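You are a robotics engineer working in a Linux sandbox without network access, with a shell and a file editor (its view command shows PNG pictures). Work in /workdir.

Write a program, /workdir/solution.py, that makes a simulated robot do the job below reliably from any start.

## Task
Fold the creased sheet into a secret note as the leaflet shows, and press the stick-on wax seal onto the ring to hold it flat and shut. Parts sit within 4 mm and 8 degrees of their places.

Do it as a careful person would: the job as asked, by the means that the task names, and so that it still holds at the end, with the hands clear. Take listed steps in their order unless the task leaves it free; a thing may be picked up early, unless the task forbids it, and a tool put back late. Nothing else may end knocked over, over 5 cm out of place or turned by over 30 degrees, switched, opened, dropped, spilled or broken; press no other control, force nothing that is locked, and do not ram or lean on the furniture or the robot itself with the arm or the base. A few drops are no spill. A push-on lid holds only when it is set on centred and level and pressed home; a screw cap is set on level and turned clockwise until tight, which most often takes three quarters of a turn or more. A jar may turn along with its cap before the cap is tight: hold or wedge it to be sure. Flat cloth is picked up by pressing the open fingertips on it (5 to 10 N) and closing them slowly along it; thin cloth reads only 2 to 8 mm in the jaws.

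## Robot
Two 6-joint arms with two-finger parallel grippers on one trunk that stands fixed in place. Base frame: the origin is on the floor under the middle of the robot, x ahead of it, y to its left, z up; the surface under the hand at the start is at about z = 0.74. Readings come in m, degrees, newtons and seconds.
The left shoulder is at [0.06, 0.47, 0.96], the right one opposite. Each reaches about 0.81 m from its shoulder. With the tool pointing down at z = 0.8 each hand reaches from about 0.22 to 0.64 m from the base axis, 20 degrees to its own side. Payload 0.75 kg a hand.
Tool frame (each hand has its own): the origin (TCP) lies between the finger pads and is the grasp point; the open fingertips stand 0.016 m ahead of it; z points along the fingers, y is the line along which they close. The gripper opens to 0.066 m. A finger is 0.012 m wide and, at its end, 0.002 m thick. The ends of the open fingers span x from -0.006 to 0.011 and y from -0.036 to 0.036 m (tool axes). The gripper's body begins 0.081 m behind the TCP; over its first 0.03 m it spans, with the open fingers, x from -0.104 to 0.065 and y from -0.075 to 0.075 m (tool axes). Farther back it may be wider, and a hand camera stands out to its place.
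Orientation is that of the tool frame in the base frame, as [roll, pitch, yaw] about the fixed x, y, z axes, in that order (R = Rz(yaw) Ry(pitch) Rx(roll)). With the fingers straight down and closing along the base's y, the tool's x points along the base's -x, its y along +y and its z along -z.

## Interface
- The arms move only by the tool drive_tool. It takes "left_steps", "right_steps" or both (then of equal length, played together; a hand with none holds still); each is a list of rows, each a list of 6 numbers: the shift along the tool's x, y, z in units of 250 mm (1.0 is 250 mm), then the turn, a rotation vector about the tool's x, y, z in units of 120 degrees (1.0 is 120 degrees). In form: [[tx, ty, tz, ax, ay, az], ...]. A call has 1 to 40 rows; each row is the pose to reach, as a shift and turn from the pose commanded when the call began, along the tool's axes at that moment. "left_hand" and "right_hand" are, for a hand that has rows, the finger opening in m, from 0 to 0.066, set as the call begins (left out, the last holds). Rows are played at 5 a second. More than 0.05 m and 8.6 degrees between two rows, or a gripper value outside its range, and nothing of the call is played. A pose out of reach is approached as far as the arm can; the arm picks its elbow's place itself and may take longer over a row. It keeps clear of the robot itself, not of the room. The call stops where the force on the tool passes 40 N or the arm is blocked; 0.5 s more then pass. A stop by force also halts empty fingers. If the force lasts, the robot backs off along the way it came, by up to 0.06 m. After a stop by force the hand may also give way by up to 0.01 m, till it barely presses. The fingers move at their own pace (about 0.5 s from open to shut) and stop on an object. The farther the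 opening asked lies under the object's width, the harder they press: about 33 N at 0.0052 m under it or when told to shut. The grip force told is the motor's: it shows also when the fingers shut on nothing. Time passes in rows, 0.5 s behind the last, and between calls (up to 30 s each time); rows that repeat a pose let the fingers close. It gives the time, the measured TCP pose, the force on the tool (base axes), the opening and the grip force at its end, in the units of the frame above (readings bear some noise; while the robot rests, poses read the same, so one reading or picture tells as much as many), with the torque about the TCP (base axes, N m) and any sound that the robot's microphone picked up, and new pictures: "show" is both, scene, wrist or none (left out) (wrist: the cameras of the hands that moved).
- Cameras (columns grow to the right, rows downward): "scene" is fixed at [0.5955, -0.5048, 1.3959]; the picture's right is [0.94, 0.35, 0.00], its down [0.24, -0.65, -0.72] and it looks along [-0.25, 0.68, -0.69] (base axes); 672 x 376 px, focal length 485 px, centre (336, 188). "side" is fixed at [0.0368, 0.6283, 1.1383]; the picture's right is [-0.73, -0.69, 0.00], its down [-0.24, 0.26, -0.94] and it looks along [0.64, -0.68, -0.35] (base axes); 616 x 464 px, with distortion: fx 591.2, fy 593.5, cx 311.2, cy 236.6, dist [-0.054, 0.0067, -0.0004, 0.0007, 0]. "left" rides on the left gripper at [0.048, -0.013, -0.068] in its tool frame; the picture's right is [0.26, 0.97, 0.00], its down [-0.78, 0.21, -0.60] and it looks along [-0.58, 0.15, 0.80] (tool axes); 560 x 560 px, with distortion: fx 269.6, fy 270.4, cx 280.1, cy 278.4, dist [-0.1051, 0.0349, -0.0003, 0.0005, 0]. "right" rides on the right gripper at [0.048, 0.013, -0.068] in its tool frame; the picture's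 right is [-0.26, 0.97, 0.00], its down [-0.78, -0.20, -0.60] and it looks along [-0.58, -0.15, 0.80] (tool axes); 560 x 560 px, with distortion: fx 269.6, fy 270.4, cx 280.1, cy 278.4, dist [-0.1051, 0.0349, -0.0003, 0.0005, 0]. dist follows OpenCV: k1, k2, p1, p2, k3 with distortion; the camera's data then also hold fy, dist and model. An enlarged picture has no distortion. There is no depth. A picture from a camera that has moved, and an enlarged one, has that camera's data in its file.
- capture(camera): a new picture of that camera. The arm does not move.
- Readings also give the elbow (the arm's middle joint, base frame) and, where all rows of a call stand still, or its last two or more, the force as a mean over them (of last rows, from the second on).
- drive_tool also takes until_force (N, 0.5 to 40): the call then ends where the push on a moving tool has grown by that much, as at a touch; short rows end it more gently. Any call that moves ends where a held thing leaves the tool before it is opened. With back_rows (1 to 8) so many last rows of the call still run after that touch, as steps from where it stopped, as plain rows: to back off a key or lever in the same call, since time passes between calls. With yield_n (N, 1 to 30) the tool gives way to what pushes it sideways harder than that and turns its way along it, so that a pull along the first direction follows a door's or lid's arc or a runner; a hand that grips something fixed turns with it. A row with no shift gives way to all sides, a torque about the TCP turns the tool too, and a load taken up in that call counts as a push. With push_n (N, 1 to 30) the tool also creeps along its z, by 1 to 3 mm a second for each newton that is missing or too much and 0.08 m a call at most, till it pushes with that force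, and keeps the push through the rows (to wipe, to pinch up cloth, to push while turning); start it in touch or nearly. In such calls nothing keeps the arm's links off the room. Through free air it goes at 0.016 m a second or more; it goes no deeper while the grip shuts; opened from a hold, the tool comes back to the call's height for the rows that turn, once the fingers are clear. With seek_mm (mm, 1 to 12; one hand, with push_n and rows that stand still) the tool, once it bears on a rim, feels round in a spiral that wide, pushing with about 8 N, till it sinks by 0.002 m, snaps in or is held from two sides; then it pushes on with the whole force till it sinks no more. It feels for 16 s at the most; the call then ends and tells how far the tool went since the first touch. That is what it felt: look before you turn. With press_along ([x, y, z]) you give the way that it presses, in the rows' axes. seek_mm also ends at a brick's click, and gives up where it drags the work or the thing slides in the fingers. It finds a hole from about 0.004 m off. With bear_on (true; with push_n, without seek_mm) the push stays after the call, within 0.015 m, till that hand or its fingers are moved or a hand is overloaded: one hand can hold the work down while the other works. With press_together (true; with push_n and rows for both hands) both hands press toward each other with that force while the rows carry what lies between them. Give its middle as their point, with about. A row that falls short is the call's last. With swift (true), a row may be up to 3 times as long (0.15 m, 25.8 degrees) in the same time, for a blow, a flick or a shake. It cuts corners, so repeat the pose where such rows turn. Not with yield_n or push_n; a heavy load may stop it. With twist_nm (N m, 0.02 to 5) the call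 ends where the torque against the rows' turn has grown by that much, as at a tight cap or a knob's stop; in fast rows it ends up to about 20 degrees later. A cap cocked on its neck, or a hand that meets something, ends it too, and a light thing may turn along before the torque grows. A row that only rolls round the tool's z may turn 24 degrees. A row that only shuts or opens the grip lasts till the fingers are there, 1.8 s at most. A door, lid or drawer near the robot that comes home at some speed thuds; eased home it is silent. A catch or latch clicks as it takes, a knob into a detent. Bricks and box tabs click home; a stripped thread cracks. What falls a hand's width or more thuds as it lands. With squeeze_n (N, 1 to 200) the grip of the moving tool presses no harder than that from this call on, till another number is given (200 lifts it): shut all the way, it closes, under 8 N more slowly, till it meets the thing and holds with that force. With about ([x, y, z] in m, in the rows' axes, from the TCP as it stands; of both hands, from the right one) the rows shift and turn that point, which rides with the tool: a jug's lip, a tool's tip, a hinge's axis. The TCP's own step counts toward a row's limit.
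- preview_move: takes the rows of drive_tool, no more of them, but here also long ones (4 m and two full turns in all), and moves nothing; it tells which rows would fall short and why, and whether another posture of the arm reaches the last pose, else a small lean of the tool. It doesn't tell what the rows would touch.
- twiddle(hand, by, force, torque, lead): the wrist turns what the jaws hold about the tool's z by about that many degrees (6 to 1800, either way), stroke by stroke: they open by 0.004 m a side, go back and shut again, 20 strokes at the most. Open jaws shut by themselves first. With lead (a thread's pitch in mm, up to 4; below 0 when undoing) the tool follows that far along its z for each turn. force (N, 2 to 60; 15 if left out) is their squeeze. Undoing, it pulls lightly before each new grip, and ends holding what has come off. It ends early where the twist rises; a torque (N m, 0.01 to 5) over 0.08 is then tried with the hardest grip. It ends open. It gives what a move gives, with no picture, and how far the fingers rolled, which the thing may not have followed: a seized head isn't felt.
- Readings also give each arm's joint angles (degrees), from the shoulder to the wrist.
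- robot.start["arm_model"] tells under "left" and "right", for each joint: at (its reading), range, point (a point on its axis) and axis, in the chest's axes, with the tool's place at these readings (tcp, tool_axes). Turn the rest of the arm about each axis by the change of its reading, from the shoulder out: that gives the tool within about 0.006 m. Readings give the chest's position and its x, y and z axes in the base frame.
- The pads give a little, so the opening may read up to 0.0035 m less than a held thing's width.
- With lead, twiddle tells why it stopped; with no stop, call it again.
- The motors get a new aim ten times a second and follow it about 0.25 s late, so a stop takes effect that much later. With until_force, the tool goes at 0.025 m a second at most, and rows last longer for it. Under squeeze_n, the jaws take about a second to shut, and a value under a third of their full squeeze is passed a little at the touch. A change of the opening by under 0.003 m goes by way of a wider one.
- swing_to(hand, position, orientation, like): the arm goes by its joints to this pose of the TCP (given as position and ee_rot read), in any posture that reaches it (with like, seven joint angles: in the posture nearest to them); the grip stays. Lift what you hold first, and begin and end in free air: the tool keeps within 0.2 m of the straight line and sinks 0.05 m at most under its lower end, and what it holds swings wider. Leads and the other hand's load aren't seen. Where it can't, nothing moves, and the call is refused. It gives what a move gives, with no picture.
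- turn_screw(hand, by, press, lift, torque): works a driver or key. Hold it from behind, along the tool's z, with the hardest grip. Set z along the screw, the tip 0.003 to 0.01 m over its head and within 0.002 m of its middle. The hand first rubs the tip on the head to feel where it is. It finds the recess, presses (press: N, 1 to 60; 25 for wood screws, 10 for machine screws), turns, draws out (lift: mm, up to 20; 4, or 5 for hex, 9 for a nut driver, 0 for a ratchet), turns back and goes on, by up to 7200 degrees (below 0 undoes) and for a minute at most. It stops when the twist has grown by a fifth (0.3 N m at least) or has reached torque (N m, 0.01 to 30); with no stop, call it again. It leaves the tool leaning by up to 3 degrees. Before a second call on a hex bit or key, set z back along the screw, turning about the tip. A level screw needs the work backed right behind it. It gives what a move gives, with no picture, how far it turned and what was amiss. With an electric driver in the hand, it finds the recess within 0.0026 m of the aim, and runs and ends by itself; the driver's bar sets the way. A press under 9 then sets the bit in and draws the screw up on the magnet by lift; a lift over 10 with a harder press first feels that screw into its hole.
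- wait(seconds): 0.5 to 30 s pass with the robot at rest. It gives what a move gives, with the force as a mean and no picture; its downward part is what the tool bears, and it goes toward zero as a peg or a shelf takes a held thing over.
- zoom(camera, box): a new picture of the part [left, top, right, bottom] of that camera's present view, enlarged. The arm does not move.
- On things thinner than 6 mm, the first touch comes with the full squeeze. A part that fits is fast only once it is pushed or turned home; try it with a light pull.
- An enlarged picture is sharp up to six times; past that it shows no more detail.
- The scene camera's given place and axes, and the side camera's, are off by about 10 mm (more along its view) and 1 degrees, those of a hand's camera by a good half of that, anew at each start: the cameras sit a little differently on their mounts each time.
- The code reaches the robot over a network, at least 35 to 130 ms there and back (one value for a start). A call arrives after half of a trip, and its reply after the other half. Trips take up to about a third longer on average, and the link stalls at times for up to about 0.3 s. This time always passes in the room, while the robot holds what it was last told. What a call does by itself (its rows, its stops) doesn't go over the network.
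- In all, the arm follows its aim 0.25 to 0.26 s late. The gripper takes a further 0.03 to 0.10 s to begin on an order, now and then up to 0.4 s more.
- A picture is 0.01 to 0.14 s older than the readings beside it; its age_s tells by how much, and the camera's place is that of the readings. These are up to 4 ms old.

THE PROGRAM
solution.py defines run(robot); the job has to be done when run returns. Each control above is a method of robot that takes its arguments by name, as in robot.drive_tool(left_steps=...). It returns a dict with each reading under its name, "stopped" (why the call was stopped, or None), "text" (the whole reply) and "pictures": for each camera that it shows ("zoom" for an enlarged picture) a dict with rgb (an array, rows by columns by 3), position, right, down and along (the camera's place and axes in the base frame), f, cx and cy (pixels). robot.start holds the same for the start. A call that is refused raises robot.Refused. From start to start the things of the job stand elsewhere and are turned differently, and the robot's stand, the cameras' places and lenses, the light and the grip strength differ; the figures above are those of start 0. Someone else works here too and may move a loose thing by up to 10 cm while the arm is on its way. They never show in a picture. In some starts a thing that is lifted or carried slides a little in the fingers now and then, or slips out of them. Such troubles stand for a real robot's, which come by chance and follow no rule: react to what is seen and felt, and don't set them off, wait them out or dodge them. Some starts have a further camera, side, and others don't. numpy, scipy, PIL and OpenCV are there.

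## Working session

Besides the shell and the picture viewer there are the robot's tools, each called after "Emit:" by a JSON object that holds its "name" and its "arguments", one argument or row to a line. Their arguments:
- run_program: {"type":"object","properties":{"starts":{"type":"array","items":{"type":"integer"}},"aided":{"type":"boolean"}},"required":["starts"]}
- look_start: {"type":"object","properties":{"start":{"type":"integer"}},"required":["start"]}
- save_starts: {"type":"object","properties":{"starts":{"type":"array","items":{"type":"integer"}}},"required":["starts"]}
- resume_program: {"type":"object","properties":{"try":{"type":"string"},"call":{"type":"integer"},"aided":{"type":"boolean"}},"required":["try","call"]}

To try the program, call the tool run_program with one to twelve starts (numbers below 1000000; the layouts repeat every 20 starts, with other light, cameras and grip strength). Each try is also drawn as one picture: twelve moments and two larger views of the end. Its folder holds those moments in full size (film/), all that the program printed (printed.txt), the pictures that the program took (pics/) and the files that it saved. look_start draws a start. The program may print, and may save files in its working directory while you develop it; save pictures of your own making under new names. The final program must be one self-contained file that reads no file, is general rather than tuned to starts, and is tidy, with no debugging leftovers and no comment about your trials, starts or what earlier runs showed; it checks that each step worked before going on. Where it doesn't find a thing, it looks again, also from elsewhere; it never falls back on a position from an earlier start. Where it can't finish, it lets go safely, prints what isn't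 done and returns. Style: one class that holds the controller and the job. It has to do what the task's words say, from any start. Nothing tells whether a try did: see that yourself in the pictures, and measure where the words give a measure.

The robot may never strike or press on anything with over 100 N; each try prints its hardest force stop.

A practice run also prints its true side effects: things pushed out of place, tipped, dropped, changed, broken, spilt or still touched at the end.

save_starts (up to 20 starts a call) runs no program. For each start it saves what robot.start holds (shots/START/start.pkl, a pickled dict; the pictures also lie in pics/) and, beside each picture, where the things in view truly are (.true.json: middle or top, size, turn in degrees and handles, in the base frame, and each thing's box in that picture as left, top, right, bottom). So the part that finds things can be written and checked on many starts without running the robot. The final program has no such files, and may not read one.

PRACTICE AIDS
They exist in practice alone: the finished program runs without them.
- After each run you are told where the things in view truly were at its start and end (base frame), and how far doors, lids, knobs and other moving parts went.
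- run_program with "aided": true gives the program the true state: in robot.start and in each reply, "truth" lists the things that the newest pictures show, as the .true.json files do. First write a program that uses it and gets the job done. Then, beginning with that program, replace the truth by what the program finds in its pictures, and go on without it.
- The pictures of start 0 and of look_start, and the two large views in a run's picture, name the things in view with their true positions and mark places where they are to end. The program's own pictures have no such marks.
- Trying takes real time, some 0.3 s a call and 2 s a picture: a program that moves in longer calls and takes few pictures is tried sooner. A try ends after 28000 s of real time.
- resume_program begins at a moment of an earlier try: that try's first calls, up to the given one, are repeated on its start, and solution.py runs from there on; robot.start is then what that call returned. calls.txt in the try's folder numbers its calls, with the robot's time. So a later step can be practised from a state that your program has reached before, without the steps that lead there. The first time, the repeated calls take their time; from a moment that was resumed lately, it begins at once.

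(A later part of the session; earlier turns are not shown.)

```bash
        target = pose(attitude(np.pi), (0.32, SIDE[hand] * 0.31, TABLE + 0.22))
        if np.linalg.norm((self.true_pose(hand) - target)[:3, 3]) > 0.05:
            self.travel(hand, target)

E
cat > p3.py <<'E'
    # ---- sight ----

    def shoot(self, hand):
        picture = dict(self.robot.capture(camera=hand)["pictures"][hand], hand=hand)
        picture["image"] = picture["rgb"].astype("f4")
        picture["joints"] = self.joints(hand, camera_pose(picture) @ np.linalg.inv(self.mount[hand]))
        return picture

    def view(self, picture):
        """The transform from the room into the frame of the picture's camera."""
        hand = picture["hand"]
        return np.linalg.inv(self.true_camera(hand, picture["joints"], self.errors[hand]))

    def place(self):
        return self.lay["now"][:3].copy()

    def angles(self):
        return self.lay["now"][3:].copy()

    def sheet(self):
        return on_table(self.place())

    def expect(self, place=None, angles=None, shift=0.004, bend=1.5 * DEG):
        """Begin a new lay of the sheet, as it may have been moved or bent: its place (x, y, turn) and fold angles."""
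        values = np.r_[self.place() if place is None else place, self.angles() if angles is None else angles]
        if self.lays and not any(sighting["lay"] == len(self.lays) - 1 for sighting in self.sightings):
            self.lays.pop()
        self.lay = {"now": values, "prior": values.copy(), "spread": np.r_[shift, shift, shift * 8, bend * np.ones(4)]}
        self.lays.append(self.lay)
        self.adjust(1)

    def sighting_miss(self, sighting, x):
        camera = self.true_camera(sighting["hand"], sighting["joints"], x[:18])
        offset = unnudge(sighting["view"] @ np.linalg.inv(on_table(x[18:21])) @ camera)
        return sighting["rows"] @ np.r_[offset, x[21:] - sighting["angles"]] + sighting["rest"]

    def unknowns(self, sighting):
        """The indices and values of the arm's errors and the sheet's lay that bear on a sighting."""
        hand, lay = sighting["hand"], sighting["lay"]
        return (np.r_[18 * HANDS.index(hand) + np.arange(18), 36 + 7 * lay + np.arange(7)],
                np.r_[self.errors[hand], self.lays[lay]["now"]])

    def adjust(self, rounds=2):
        """Fit the arms' errors and every lay of the sheet to all pictures so far."""
        parts = [self.errors[hand] for hand in HANDS] + [lay["now"] for lay in self.lays]
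        prior = np.concatenate([np.zeros(36)] + [lay["prior"] for lay in self.lays])
        spread = np.concatenate([ARM_SPREAD] * 2 + [lay["spread"] for lay in self.lays])
        for _ in range(rounds):
            x, terms = np.concatenate(parts), []
            for hand, fits in self.finger_fits.items():
                if fits:
                    at, rows, rest = min(fits, key=lambda fit: sum(np.linalg.norm(fit[0] - other[0]) for other in fits))
                    terms.append((18 * HANDS.index(hand) + np.arange(12, 18), rows @ (self.errors[hand][12:] - at) + rest, rows, 1))
            for sighting in self.sightings:
                indices, values = self.unknowns(sighting)
                fresh = "slope" not in sighting
                if fresh or np.abs(values - sighting["at"]).max() > 0.002:
                    sighting["at"], sighting["slope"] = values, slopes(lambda v: self.sighting_miss(sighting, v), values)[1]
                miss = self.sighting_miss(sighting, values)
                terms.append((indices, miss, sighting["slope"], 1 if fresh else 1 / (1 + miss @ miss / 40)))
            information, pull = np.diag(spread ** -2.0), (x - prior) / spread ** 2
            for indices, miss, slope, weight in terms:
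                information[np.ix_(indices, indices)] += weight * slope.T @ slope
                pull[indices] += weight * slope.T @ miss
            x -= np.linalg.solve(information, pull)
            for part, values in zip(parts, np.split(x, np.cumsum([len(part) for part in parts]))):
                part[:] = values
        self.covariance = np.linalg.inv(information)

    def surprise(self, sighting):
        """How badly a sighting fits the present estimate, in squared standard deviations."""
        indices, values = self.unknowns(sighting)
        miss, slope = slopes(lambda x: self.sighting_miss(sighting, x), values)
        return miss @ np.linalg.solve(np.eye(len(miss)) + slope @ self.covariance[np.ix_(indices, indices)] @ slope.T, miss)

E
python3 - <<'E'
s=open('/workdir/core.py').read()
ff=s[s.index('    def fit_fingers'):s.index('    def search_sheet')]
open('/workdir/p3.py','a').write(ff+'''    def search_sheet(self, picture, angles, reach, turn_reach):
        """The sheet's place, near the expected one, that best explains the paper and table in a picture."""
        image, view = picture["image"], self.view(picture)
        green = greenness(image)
        paper = cv2.GaussianBlur(((green < 0.09) & (image.min(2) > 90)).astype("f4") - (green > 0.12), (0, 0), 2)
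        outline = np.vstack(panels(angles))
        hull = outline[cv2.convexHull(outline[:, :2].astype("f4"), returnPoints=False)[:, 0]]
        closed = np.vstack([hull, hull[:1]])
        run = np.r_[0, np.linalg.norm(np.diff(closed, axis=0), axis=1).cumsum()]
        rim = np.array([np.interp((np.arange(40) + 0.5) / 40 * run[-1], run, column) for column in closed.T]).T
        outward = unit(np.cross(np.roll(rim, -1, 0) - np.roll(rim, 1, 0), UP))
        place = self.place()
        for span, turn_span, step in ((reach, turn_reach, 0.012), (0.012, 6 * DEG, 0.004)):
            probes = np.vstack([rim - outward * step, rim + outward * step])
            shifts = np.array([(x, y, 0) for x, y in product(np.arange(-span, span + 1e-9, step), repeat=2)])
            best = []
            for spin in np.arange(-turn_span, turn_span + 1e-9, step * 8):
                points = apply(view @ on_table(place + UP * spin), probes) + (shifts @ view[:3, :3].T)[:, None]
                seen = sample(paper, project(picture, points))
                score = (seen[:, :40] - seen[:, 40:]).mean(1)
                best.append((score.max(), place + shifts[score.argmax()] + UP * spin))
            place = max(best, key=lambda entry: entry[0])[1]
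        return place

    def fit_sheet(self, picture, place, angles, bend):
        """Fit the camera's pose and the fold angles to the sheet's outline; counts its points that match and that don't."""
        image, view = picture["image"], self.view(picture) @ on_table(place)
        spread, guess = np.r_[[0.015] * 3, [3 * DEG] * 3, bend * np.ones(4)], np.zeros(10)

        def shapes(x):
            moved = np.linalg.inv(nudge(x[:6])) @ view
            return [apply(moved, shape) for shape in panels(angles + x[6:])]

        def residuals(x):
            return ((project(picture, EDGE_POINTS[good] @ np.vstack(shapes(x))) - found[good]) * outward[good]).sum(1)

        for reach in (14, 8, 4, 3):
            outlines = shapes(guess)
            points = EDGE_POINTS @ np.vstack(outlines)
            pixels, outward = normals(picture, points, EDGE_WAYS @ np.vstack(outlines))
            cover = covered(picture, outlines)
            side = (sample(cover, pixels - 3 * outward) - sample(cover, pixels + 3 * outward)).round()
            outward = outward * side[:, None]
            found, good = find_steps(image, pixels, outward, reach, paper_to_table)
            shown = (side != 0) & (points[:, 2] > 0.03) & (np.abs(pixels - np.array(image.shape[1::-1]) / 2) < 270).all(1)
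            good &= shown
            inner, outer = sample(image, pixels - 4 * outward), sample(image, pixels + 4 * outward)
            bare = shown & (greenness(inner) > 0.12)
            if good.sum() < 25:
                return {"matched": 0, "missed": bare.sum()}
            guess, miss, _ = refine(residuals, guess, spread, reach / 5)
        view, angles = np.linalg.inv(nudge(guess[:6])) @ view, angles + guess[6:]
        miss, slope = slopes(residuals, np.zeros(10))
        rows, rest = condense(slope / np.hypot(0.6, miss)[:, None], miss, 0.6, np.r_[PICTURE_SPREAD, [0.1 * DEG] * 4])
        matched = np.zeros(len(good), bool)
        matched[good] = np.abs(miss) < 1
        beyond = shown & (inner.min(1) > 90) & (np.abs(outer / (inner + 1) - 1).max(1) < 0.12)
        return {"hand": picture["hand"], "joints": picture["joints"], "view": view, "angles": angles, "rows": rows,
                "rest": rest, "place": place_of(np.linalg.inv(self.view(picture)) @ view), "matched": matched.sum(),
                "missed": (~matched & (bare | good | beyond)).sum()}

    def recognise(self, picture, doubted):
        """The best sighting of the sheet in a picture, searched ever farther off; the doubted fold may have any angle."""
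        guesses, bend = [self.angles()], np.sqrt(np.diag(self.covariance)[-4:]) + DEG
        if doubted is not None:
            guesses += [np.where(np.arange(4) == doubted, angle * DEG, guesses[0]) for angle in range(20, 161, 20)]
        searches = ((0, 0), (0.048, 18 * DEG), (0.144, 48 * DEG), (0.204, np.pi / 2))
        for reach, turn_reach in searches if self.sightings else searches[-1:]:
            fits = []
            for angles in guesses:
                place = self.search_sheet(picture, angles, reach, turn_reach) if reach else self.place()
                fits += [(self.fit_sheet(picture, place + UP * flip, angles, bend), flip)
                         for flip in ((0, np.pi) if turn_reach > 1 else (0,))]
            scores = [fit["matched"] - fit["missed"] - 3 * (i > 0) for i, (fit, _) in enumerate(fits)]
            best, flip = fits[np.argmax(scores)]
            rival = max([score for score, (_, other) in zip(scores, fits) if other != flip], default=0)
            if best["matched"] > max(60, 5 * best["missed"]) and max(scores) > rival + 15:
                return best
        return None

    def take_in(self, picture, sighting):
        """Add a sighting to the estimate; True if it shows that the sheet has been moved."""
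        sighting["lay"] = len(self.lays) - 1
        moved = not self.sightings or self.surprise(sighting) > 60
        if moved:
            self.expect(sighting["place"], sighting["angles"], 0.05, 3 * DEG)
            sighting["lay"] = len(self.lays) - 1
        self.sightings.append(sighting)
        self.adjust(3)
        self.chart(picture)
        return moved

    def chart(self, picture):
        """Note where the table is bare, and from that its near edge and the leaflet's foot, each as x and slant."""
        points = apply(self.view(picture), CHART)
        pixels = project(picture, points)
        colour = sample(picture["image"], pixels)
        cover = covered(picture, [apply(self.view(picture) @ self.sheet(), shape) for shape in panels(self.angles())])
        shown = (points[..., 2] > 0.6 * np.linalg.norm(points, axis=-1)) & (sample(cv2.dilate(cover, None, iterations=8), pixels) == 0)
        bare = greenness(colour) > 0.12
        self.free += 0.5 * (shown & (bare | (colour.max(-1) > 90))) * (2 * bare - 1 - self.free)
        gain = np.select([self.free > 0.1, self.free < -0.1], [1, -3], -0.1)
        lines = np.array(list(product(CHART[0, :, 0], np.arange(-0.36, 0.361, 0.02))))
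        columns = np.searchsorted(CHART[0, :-1, 0], lines[:, :1] + lines[:, 1:] * CHART[:, 0, 1])
        score = gain.cumsum(1)[np.arange(len(CHART)), columns].sum(1)
        middle = lines[:, 0] + 0.07 * lines[:, 1]
        self.far = lines[np.where(middle > 0.47, score, -np.inf).argmax()] - (0.004, 0)
        self.near = lines[np.where(middle < 0.29, score, np.inf).argmin()]

    def viewpoint(self, hand, centre, heading, lean, back, distance=0.15):
        """A pose within reach whose camera looks at a point; the azimuths count from the shoulder's."""
        home = azimuth(self.shoulder(hand) - centre)
        rotation = attitude(home + SIDE[hand] * heading * DEG, lean * DEG, home + SIDE[hand] * back * DEG)
        target = pose(rotation, centre - rotation @ [0.02, 0, distance])
        target[2, 3] = max(target[2, 3], TABLE + 0.12)
        while np.linalg.norm(apply(target, (0, 0, -WRIST_BEHIND)) - self.shoulder(hand)) > 0.55:
            target[:3, 3] += 0.005 * bearing(home)
        return target

    def locate(self, doubted=None):
        """Find the sheet with the left hand's camera, from other viewpoints too if need be."""
        self.park("right")
        views = [(None, -40, 28, -40, 0.16), (None, 30, 10, 30, 0.2), ((0.42, 0.13), 15, 0, 0, 0.25),
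                 ((0.36, 0.03), 60, 0, 0, 0.25), ((0.38, 0.24), -30, 0, 0, 0.25), ((0.46, 0.1), -100, 0, 0, 0.25)]
        for centre, *view in views if self.sightings else views[2:]:
            self.travel("left", self.viewpoint("left", np.r_[centre or self.place()[:2], TABLE], *view))
            picture = self.shoot("left")
            if not self.finger_fits["left"]:
                self.fit_fingers(picture)
                self.adjust()
            sighting = self.recognise(picture, doubted)
            if sighting:
                self.take_in(picture, sighting)
                if sighting["matched"] > 100 or centre:
                    return
        raise RuntimeError("the sheet was not found")

    def calibrate(self, hand):
        """Look at the sheet from several postures, to learn where this arm truly goes."""
        self.park(OTHER[hand])
        views, seen = [(110, 25, 50), (50, 0, 0), (20, 35, -45), (-40, 20, -50), (-110, 30, -30), (-20, 15, 40)], 0
        for view in views * 3:
            self.travel(hand, self.viewpoint(hand, self.sheet()[:3, 3], *view))
            picture = self.shoot(hand)
            if len(self.finger_fits[hand]) < 5:
                self.fit_fingers(picture)
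                self.adjust(1)
            sighting = self.recognise(picture, None)
            seen += bool(sighting) and not self.take_in(picture, sighting)
            if seen == len(views):
                return
        if seen < 4:
            raise RuntimeError(f"the {hand} camera does not see the sheet")

    def confirm(self, hand, planned):
        """Just before a touch, see that the sheet still lies as planned; gives its frame as now known."""
        picture = self.shoot(hand)
        sighting = self.fit_sheet(picture, self.place(), self.angles(), np.sqrt(np.diag(self.covariance)[-4:]) + DEG)
        if sighting["matched"] > max(40, 5 * sighting["missed"]):
            self.take_in(picture, sighting)
        moved = (self.place() - planned)
        if sighting["missed"] > max(20, sighting["matched"] / 2) or np.hypot(*moved[:2]) + 0.1 * abs(wrap(moved[2])) > 0.015:
            raise RuntimeError("the sheet has been moved")
        return self.sheet()

    def see_star(self, picture, height):
        """The seal's star as if it lay level at a height: its middle, the bearing of a point, its size against the true one."""
        red, green, blue = picture["image"].transpose(2, 0, 1)
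        yellow = ((green > 1.5 * blue + 10) & (red > 0.9 * green) & (green > 0.62 * red)).astype("u1")
        wax = (red > 1.7 * green + 5) & (red > 1.6 * blue)
        masks, view, stars = np.dstack([yellow, wax]).astype("f4"), self.view(picture), []
        camera = np.linalg.inv(view)
        grid = np.add.outer(*np.arange(-0.022, 0.0221, 0.0004) * [[1], [1j]])
        for size, pixel in list(zip(*cv2.connectedComponentsWithStats(yellow)[2:]))[1:]:
            way = camera[:3, :3] @ ray(picture, pixel)
            if size[4] < 30 or way[2] > -0.3:
                continue
            middle = camera[:3, 3] + way * (height - camera[2, 3]) / way[2]
            star, rim = sample(masks, project(picture, apply(view, middle + np.dstack([grid.real, grid.imag, 0 * grid.real])))).T
            star, rim = star.T + 1e-9, rim.T
            centre, scale = (star * grid).sum() / star.sum(), np.sqrt(star.sum() * 0.0004 ** 2 / STAR_AREA)
            spokes = grid - centre
            points = (star * spokes ** 5 / (abs(spokes) ** 3 + 1e-12)).sum() / (star * abs(spokes) ** 2).sum()
            if 0.6 < scale < 1.25 and abs(points) > 0.3 and rim[abs(abs(spokes) - 0.017 * scale) < 0.002].mean() > 0.8:
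                stars.append((abs(points), middle + (centre.real, centre.imag, 0), np.angle(points) / 5, scale))
        return max(stars, key=lambda star: star[0])[1:] if stars else None

    def see_seal(self, picture):
        """Note the frame of the seal's underside, on its holder or lower down; False if the picture doesn't show it."""
        star, camera = self.see_star(picture, HOLDER_TOP + SEAL_THICKNESS), np.linalg.inv(self.view(picture))[:3, 3]
        on_holder = star is not None and camera[2] - (camera[2] - star[0][2]) / star[2] > TABLE + 0.028
        if not on_holder:
            star = self.see_star(picture, TABLE + SEAL_THICKNESS + 0.001)
            if star is None:
                return False
        backs = star[1] + np.arange(5) * 72 * DEG
        if on_holder:
            probes = np.array([(x, y, -SEAL_THICKNESS) for x in (0.03, 0.04, 0.05, 0.06) for y in np.linspace(-0.03, 0.03, 7)]
                              + [(0.075, y, -SEAL_THICKNESS) for y in np.linspace(-0.03, 0.03, 14)])
            colours = [sample(picture["image"], project(picture, apply(self.view(picture) @ pose(turn(UP * back), star[0]), probes)))
                       for back in backs]
            bare = greenness(np.array(colours)) > 0.12
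            back = backs[np.argmax(bare[:, 28:].mean(1) - 2 * bare[:, :28].mean(1))]
            self.holder = star[0] + HOLDER_BEHIND * bearing(back)
        else:
            back = backs[np.argmax(np.cos(backs - (0 if self.seal is None else azimuth(self.seal[:3, 1]))))]
        self.seal = pose(turn(UP * (back - np.pi / 2)), star[0] - UP * SEAL_THICKNESS)
        return True

    def find_seal(self):
        """Look for the seal with the right hand's camera: where it was last, then over the table."""
        spots = [(0.41, -0.15), (0.34, -0.03), (0.3, -0.22), (0.5, -0.2), (0.47, -0.04), (0.38, -0.3)]
        for spot in spots if self.seal is None else [self.seal[:2, 3], *spots]:
            self.travel("right", self.viewpoint("right", np.r_[spot, TABLE], -50, 0, 0, 0.19))
            if self.see_seal(self.shoot("right")):
                return
        raise RuntimeError("the seal was not found")

    def see_ring(self, picture):
        """The middle of the ring that is printed on the closed note, or None."""
        ways, offsets = bearing(np.arange(60) * 6 * DEG), np.arange(-0.009, 0.009, 0.0003)
        centre, view = apply(self.sheet(), RING), self.view(picture)
        for _ in range(2):
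            points = centre + (RING_RADIUS + offsets)[:, None] * ways[:, None]
            red = sample(picture["image"][..., 0], project(picture, apply(view, points)))
            paper = np.minimum(red[:, :-12], red[:, 12:])
            dip = (paper - red[:, 6:-6]) / (paper + 20)
            good, found = dip.max(1) > 0.15, offsets[6 + dip.argmax(1)]
            if good.sum() < 25:
                return None
            shift, miss, _ = refine(lambda x: (ways[:, :2] @ x[:2] + x[2] - found)[good], np.zeros(3), (0.01, 0.01, 0.001), 0.001, 6)
            centre = centre + (*shift[:2], 0)
        return centre if (np.abs(miss) < 0.001).sum() >= 22 else None

''')
p=open('/workdir/p1.py').read()
p=p.replace("import cv2\nimport numpy as np\n","from itertools import product\n\nimport cv2\nimport numpy as np\nfrom scipy.spatial.distance import cdist\n")
p=p.replace('''def greenness(rgb):''','''def covered(picture, outlines):
    """A mask of the pixels inside outlines that are given in the camera's frame."""
    cover = np.zeros(picture["rgb"].shape[:2], "f4")
    for outline in outlines:
        ring = np.linspace(outline, np.roll(outline, -1, 0), 24, endpoint=False, axis=1).reshape(-1, 3)
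        if (ring[:, 2] > 0.01).any():
            cv2.fillPoly(cover, [np.clip(project(picture, ring[ring[:, 2] > 0.01]), -3000, 3000).round().astype("i4")], 1)
    return cover


def greenness(rgb):''')
open('/workdir/p1.py','w').write(p)
E
```

```text
(no output)
```

```bash
cd /workdir && wc -l p1.py p2.py p3.py && tail -22 p3.py
```

```text
  290 p1.py
  315 p2.py
  337 p3.py
  942 total
        for spot in spots if self.seal is None else [self.seal[:2, 3], *spots]:
            self.travel("right", self.viewpoint("right", np.r_[spot, TABLE], -50, 0, 0, 0.19))
            if self.see_seal(self.shoot("right")):
                return
        raise RuntimeError("the seal was not found")

    def see_ring(self, picture):
        """The middle of the ring that is printed on the closed note, or None."""
        ways, offsets = bearing(np.arange(60) * 6 * DEG), np.arange(-0.009, 0.009, 0.0003)
        centre, view = apply(self.sheet(), RING), self.view(picture)
        for _ in range(2):
            points = centre + (RING_RADIUS + offsets)[:, None] * ways[:, None]
            red = sample(picture["image"][..., 0], project(picture, apply(view, points)))
            paper = np.minimum(red[:, :-12], red[:, 12:])
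            dip = (paper - red[:, 6:-6]) / (paper + 20)
            good, found = dip.max(1) > 0.15, offsets[6 + dip.argmax(1)]
            if good.sum() < 25:
                return None
            shift, miss, _ = refine(lambda x: (ways[:, :2] @ x[:2] + x[2] - found)[good], np.zeros(3), (0.01, 0.01, 0.001), 0.001, 6)
            centre = centre + (*shift[:2], 0)
        return centre if (np.abs(miss) < 0.001).sum() >= 22 else None
```

```bash
cd /workdir; ls; cat p1.py
```

```text
__pycache__
b.sh
core.py
dev.py
ex1.py
ex2.py
ex3.py
ex4.py
exlib.py
last.sh
lg.sh
mk.sh
mont.py
old
p1.py
p2.py
p3.py
pics
plt.py
runs
shots
solution.py
start0
t1.py
t2.py
t3.py
t4.py
t5.py
t6.py
t7.py
top.py
"""Fold a creased sheet into a secret note and close it with a stick-on seal."""
from itertools import product

import cv2
import numpy as np
from scipy.spatial.distance import cdist
from scipy.spatial.transform import Rotation

DEG = np.pi / 180
TABLE = 0.74
UP = np.array([0.0, 0.0, 1.0])

# The sheet's frame: X along the long creases, Y from the flap toward the hem.
HALF_LENGTH, HALF_MIDDLE, HEM_WIDTH, FLAP_WIDTH, CORNER_LEG = 0.1397, 0.046, 0.055, 0.069, 0.065
RING, RING_RADIUS = np.array([0, -0.018, 0.0015]), 0.0245
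SEAL_THICKNESS, STAR_AREA, HOLDER_TOP, HOLDER_BEHIND, HOLDER_RADIUS = 0.004, 245e-6, TABLE + 0.045, 0.032, 0.056
FRESH_ANGLES = np.array([17.8, 16.0, 16.0, 19.9]) * DEG
PRESSED_ANGLES = np.array([174.0, 162.0, 162.0, 170.0]) * DEG

# The job's steps. One hand works at each, and the other holds the sheet on one of these spots.
FLAP, LEFT_CORNER, RIGHT_CORNER, HEM, SEAL = STEPS = range(5)
STEP_NAMES = ("front flap", "left corner", "right corner", "hem", "seal")
WORKER = ("right", "left", "left", "left", "right")
HOLD_SPOTS = ([(x, 0.036) for x in (-0.115, -0.08, 0.08, 0.115)], [(0.02, -0.028), (0.045, -0.028), (0.07, -0.028)],
              [(-0.02, -0.028), (-0.055, -0.028), (-0.095, -0.033)], [(x, -0.034) for x in (-0.095, -0.05, 0.05, 0.095)],
              [(x, 0.02) for x in (-0.115, -0.09, 0.09, 0.115)])

# The arms: the six moving joints, their stiffness (N m/rad), their dead band from friction, and their safe range.
HANDS = ("left", "right")
OTHER, SIDE = {"left": "right", "right": "left"}, {"left": 1, "right": -1}
JOINTS = [0, 1, 3, 4, 5, 6]
STIFFNESS = np.array([43.0, 265.0, 227.0, 10.0, 37.0, 10.0])
DEAD_BAND = np.array([0.12, 0.85, 0.5, 0.28, 0.35, 0.25]) * DEG
SAFE_JOINTS = np.array([(-160, -90, 30, -160, 10, -170), (160, 68, 165, 160, 122, 170)]) * DEG
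SAG_PER_NM = 0.145 * DEG
UPPER_ARM, FOREARM, WRIST_BEHIND = 0.306, 0.3, 0.2
WIDE, TIP_AHEAD, TIP_SIDE = 0.066, 0.016, 0.0026
TIP_CORNERS = np.array([(TIP_SIDE + x, y, TIP_AHEAD) for x in (-0.005, 0.005) for y in (-0.0024, 0.0024)])

# How far each arm may be off (six joints, its base, its camera's mount), and a single picture's pose.
ARM_SPREAD = np.r_[np.array([1.5, 1.5, 1.5, 3, 2, 2]) * DEG, [0.006] * 3, [0.9 * DEG] * 3,
                   0.004, 0.004, 0.009, [0.6 * DEG] * 3]
PICTURE_SPREAD = np.r_[[0.0004] * 3, [0.1 * DEG] * 3]

# The room: the robot's trunk, the leaflet's backward slope, the chart of the table and the places tried for the sheet.
TRUNK_FRONT, TRUNK_TOP, LEAFLET_SLOPE = 0.17, 0.83, 0.45
CHART = np.stack(np.meshgrid(np.arange(0.1, 0.8, 0.004), np.arange(-0.08, 0.221, 0.01), [TABLE]), -1)[:, :, 0]
STATIONS = np.mgrid[0.29:0.471:0.012, -0.03:0.196:0.016].reshape(2, -1).T
AMPLE, ENOUGH = 0.02, 0.01


def turn(vector):
    return cv2.Rodrigues(np.asarray(vector, float))[0]


def turn_vector(matrix):
    return Rotation.from_matrix(matrix).as_rotvec()


def pose(rotation=np.eye(3), position=(0, 0, 0)):
    out = np.eye(4)
    out[:3, :3], out[:3, 3] = rotation, position
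    return out


def nudge(six):
    return pose(turn(six[3:]), six[:3])


def unnudge(frame):
    return np.r_[frame[:3, 3], cv2.Rodrigues(frame[:3, :3])[0][:, 0] if np.trace(frame[:3, :3]) < 2.99
                 else (frame[[2, 0, 1], [1, 2, 0]] - frame[[1, 2, 0], [2, 0, 1]]) / 2]


def apply(frame, points):
    return np.asarray(points) @ frame[:3, :3].T + frame[:3, 3]


def unit(vectors):
    return vectors / (np.linalg.norm(vectors, axis=-1, keepdims=True) + 1e-12)


def wrap(angle):
    return (angle + np.pi) % (2 * np.pi) - np.pi


def bearing(angle):
    return np.stack([np.cos(angle), np.sin(angle), np.zeros(np.shape(angle))], -1)


def azimuth(vector):
    return np.arctan2(vector[..., 1], vector[..., 0])


def on_table(places):
    """The frames of one or many places (x, y, turn) on the table."""
    x, y, spin = np.moveaxis(np.asarray(places, float), -1, 0)
    frames = np.tile(pose(position=UP * TABLE), (*x.shape, 1, 1))
    frames[..., 0, 0], frames[..., 0, 1], frames[..., 0, 3] = np.cos(spin), -np.sin(spin), x
    frames[..., 1, 0], frames[..., 1, 1], frames[..., 1, 3] = np.sin(spin), np.cos(spin), y
    return frames


def place_of(frame):
    return np.r_[frame[:2, 3], azimuth(frame[:3, 0])]


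def stations(spin):
    return np.c_[STATIONS, np.full(len(STATIONS), spin)]


def attitude(heading, lean=0.0, back=0.0):
    """Fingers down, the camera's side toward `heading`, the wrist leaning toward `back`."""
    return turn(np.cross(UP, bearing(back)) * lean) @ turn(UP * heading) @ np.diag([1.0, -1.0, -1.0])


def tip_at(point, rotation, across=0.0):
    """The tool's pose that puts the fingers' end, `across` beside the middle, on a point."""
    return pose(rotation, np.asarray(point) - rotation @ [TIP_SIDE, across, TIP_AHEAD])


def touch(point, rotation):
    """The tool's pose that rests the lowest part of the shut fingers on a point."""
    corners = TIP_CORNERS @ rotation.T
    weight = np.exp((corners[:, 2].min() - corners[:, 2]) / 2e-4)
    return pose(rotation, point - weight @ corners / weight.sum())


def shifted(frame, shift):
    return pose(position=shift) @ frame


def lifted(frame, height):
    return shifted(frame, UP * height)


def between(start, end, step, step_turn=6 * DEG):
    """Poses on the straight way from start (left out) to end."""
    spin = turn_vector(start[:3, :3].T @ end[:3, :3])
    shift = end[:3, 3] - start[:3, 3]
    count = int(max(np.linalg.norm(shift) / step, np.linalg.norm(spin) / step_turn)) + 1
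    return [pose(start[:3, :3] @ turn(spin * t), start[:3, 3] + shift * t) for t in np.arange(1, count + 1) / count]


def project(picture, points):
    """Pixel indices of points given in the camera's frame."""
    depth = np.maximum(points[..., 2], 1e-3)
    x, y = points[..., 0] / depth, points[..., 1] / depth
    k = picture.get("dist", np.zeros(5))
    r2 = np.minimum(x * x + y * y, 4)
    gain = 1 + k[0] * r2 + k[1] * r2 * r2
    u = x * gain + 2 * k[2] * x * y + k[3] * (r2 + 2 * x * x)
    v = y * gain + k[2] * (r2 + 2 * y * y) + 2 * k[3] * x * y
    return np.stack([picture["cx"] + picture["f"] * u, picture["cy"] + picture.get("fy", picture["f"]) * v], -1) - 0.5


def ray(picture, pixel):
    """The direction, in the camera's frame, in which a pixel looks."""
    matrix = np.array([[picture["f"], 0, picture["cx"]], [0, picture["fy"], picture["cy"]], [0, 0, 1]])
    return np.append(cv2.undistortPoints(np.reshape(pixel, (1, 1, 2)) + 0.5, matrix, np.array(picture["dist"])), 1)


def camera_pose(picture):
    u, _, v = np.linalg.svd(np.array([picture["right"], picture["down"], picture["along"]]).T)
    return pose(u @ v, picture["position"])


def sample(image, pixels):
    """The image's values at any array of pixel positions; zero outside it."""
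    flat = np.clip(pixels.reshape(-1, 2), -9, 9999).astype("f4")
    padded = np.pad(flat, ((0, -len(flat) % 1024 or 1024), (0, 0))).reshape(-1, 1024, 2)
    values = cv2.remap(image, padded, None, cv2.INTER_LINEAR).reshape(-1, *image.shape[2:])
    return values[:len(flat)].reshape(*pixels.shape[:-1], *image.shape[2:])


def covered(picture, outlines):
    """A mask of the pixels inside outlines that are given in the camera's frame."""
    cover = np.zeros(picture["rgb"].shape[:2], "f4")
    for outline in outlines:
        ring = np.linspace(outline, np.roll(outline, -1, 0), 24, endpoint=False, axis=1).reshape(-1, 3)
        if (ring[:, 2] > 0.01).any():
            cv2.fillPoly(cover, [np.clip(project(picture, ring[ring[:, 2] > 0.01]), -3000, 3000).round().astype("i4")], 1)
    return cover


def greenness(rgb):
    return (rgb[..., 1] - (rgb[..., 0] + rgb[..., 2]) / 2) / (rgb[..., 1] + 8)


def crease_frames(angles):
    """For each crease its frame: origin in its middle, x along it, its unfolded panel toward -y, z up."""
    flap = pose(position=(0, -HALF_MIDDLE, 0))
    flap_back = flap @ nudge([0, 0, 0, -angles[FLAP], 0, 0]) @ nudge([0, 0, 0, 0, np.pi, 0])
    corners = [flap_back @ nudge([-side * (HALF_LENGTH - CORNER_LEG / 2), CORNER_LEG / 2 - FLAP_WIDTH, 0,
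                                  0, 0, -side * np.pi / 4]) for side in (-1, 1)]
    return [flap, *corners, nudge([0, HALF_MIDDLE, 0, 0, 0, np.pi])]


def panel_frames(angles):
    return [frame @ nudge([0, 0, 0, -angle, 0, 0]) for frame, angle in zip(crease_frames(angles), angles)]


def panels(angles):
    """The outlines of flap, left corner, right corner, hem and middle, in the sheet's frame."""
    a, b, c = HALF_LENGTH, HALF_LENGTH - CORNER_LEG, CORNER_LEG / np.sqrt(2)
    stub = CORNER_LEG - FLAP_WIDTH
    corner = [(-c, 0), (0, -c), (c, 0)]
    shapes = [[(-a, 0), (-a, stub), (-b, -FLAP_WIDTH), (b, -FLAP_WIDTH), (a, stub), (a, 0)], corner, corner,
              [(-a, 0), (-a, -HEM_WIDTH), (a, -HEM_WIDTH), (a, 0)],
              [(-a, -HALF_MIDDLE), (a, -HALF_MIDDLE), (a, HALF_MIDDLE), (-a, HALF_MIDDLE)]]
    return [np.array(shape) @ frame[:3, :2].T + frame[:3, 3]
            for shape, frame in zip(shapes, panel_frames(angles) + [np.eye(4)])]


def edge_weights(spacing):
    """Matrices that turn the panels' stacked vertices into points along their edges and the edges' ways."""
    shapes = panels(FRESH_ANGLES)
    vertices = np.vstack(shapes)
    pick, points, ways, first = np.eye(len(vertices)), [], [], 0
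    for shape in shapes:
        for i in range(len(shape)):
            a, b = pick[first + i], pick[first + (i + 1) % len(shape)]
            count = int(np.linalg.norm((b - a) @ vertices) / spacing)
            points += [a + (b - a) * (k + 0.5) / count for k in range(count)]
            ways += [b - a] * count
        first += len(shape)
    return np.array(points), np.array(ways)


EDGE_POINTS, EDGE_WAYS = edge_weights(0.004)


def finger_lines(opening):
    """The edges of the fingers that a hand's camera sees against the room, in the tool's frame."""
    lines = np.array([[(7.5, 0, 16), (-2.2, 0, 16)], [(-2.2, 0, 16), (-18.5, 4.5, -30)],
                      [(7.5, 2.35, 16), (13.8, 15.76, -15)]]) * 1e-3 + [0, opening / 2, 0]
    return np.concatenate([lines, lines * [1, -1, 1]])


def normals(picture, points, ways):
    """Pixels of points in the camera's frame and the unit normals of the edges through them."""
    pixels = project(picture, points)
    return pixels, unit(project(picture, points + unit(ways) * 1e-4) - pixels)[:, ::-1] * [1, -1]


def find_steps(image, pixels, outward, reach, judge):
    """Search along each normal for the strongest step that `judge` accepts; gives its pixel and success."""
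    offsets = np.arange(-reach - 4, reach + 4.01, 0.5)
    profiles = sample(image, pixels[:, None] + offsets[:, None] * outward[:, None])
    middle = np.arange(8, len(offsets) - 8)
    level, accepted = judge(profiles, middle - 7, middle + 7)
    strength = np.where(accepted, level[:, middle - 2] - level[:, middle + 2], 0)
    around = middle[strength.argmax(1), None] + np.arange(-4, 4)
    weight = np.take_along_axis(np.maximum(-np.diff(level), 0), around, 1) ** 2
    shift = (weight * (offsets[around] + 0.25)).sum(1) / (weight.sum(1) + 1e-9)
    return pixels + shift[:, None] * outward, strength.max(1) > 10


def paper_to_table(profiles, inner, outer):
    level, green = (profiles[..., 0] + profiles[..., 2]) / 2, greenness(profiles)
    return level, ((green[:, outer] > green[:, inner] + 0.06) & (green[:, outer] > 0.1) & (green[:, inner] < 0.09)
                   & (level[:, inner] > 60) & (level[:, inner] > 1.25 * level[:, outer]))


def finger_to_room(profiles, inner, outer):
    return -profiles, (profiles[:, inner] < 80) & (profiles[:, inner] > 0) & (profiles[:, outer] > 1.5 * profiles[:, inner] + 20)


def slopes(function, x):
    value = function(x)
    return value, np.array([function(x + step) - value for step in np.eye(len(x)) * 1e-6]).T * 1e6


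def refine(residuals, guess, spread, scale, rounds=3):
    """Robust least squares with a prior around zero; gives the solution, its residuals and weighted slopes."""
    prior = np.diag(np.asarray(spread) ** -2.0)
    for _ in range(rounds):
        miss, slope = slopes(residuals, guess)
        weight = 1 / (scale ** 2 + miss ** 2)
        guess = guess - np.linalg.solve(prior + slope.T @ (slope * weight[:, None]), prior @ guess + slope.T @ (weight * miss))
    return guess, residuals(guess), slope * np.sqrt(weight)[:, None]


def condense(slope, miss, scale, noise):
    """Boil pixel residuals down to a few whitened rows, allowing for noise that all of them share."""
    basis, rows = np.linalg.qr(slope)
    white = np.linalg.inv(np.linalg.cholesky(np.eye(len(rows)) + (rows * noise ** 2) @ rows.T))
    return white @ rows, white @ basis.T @ (miss / np.hypot(scale, miss))
```

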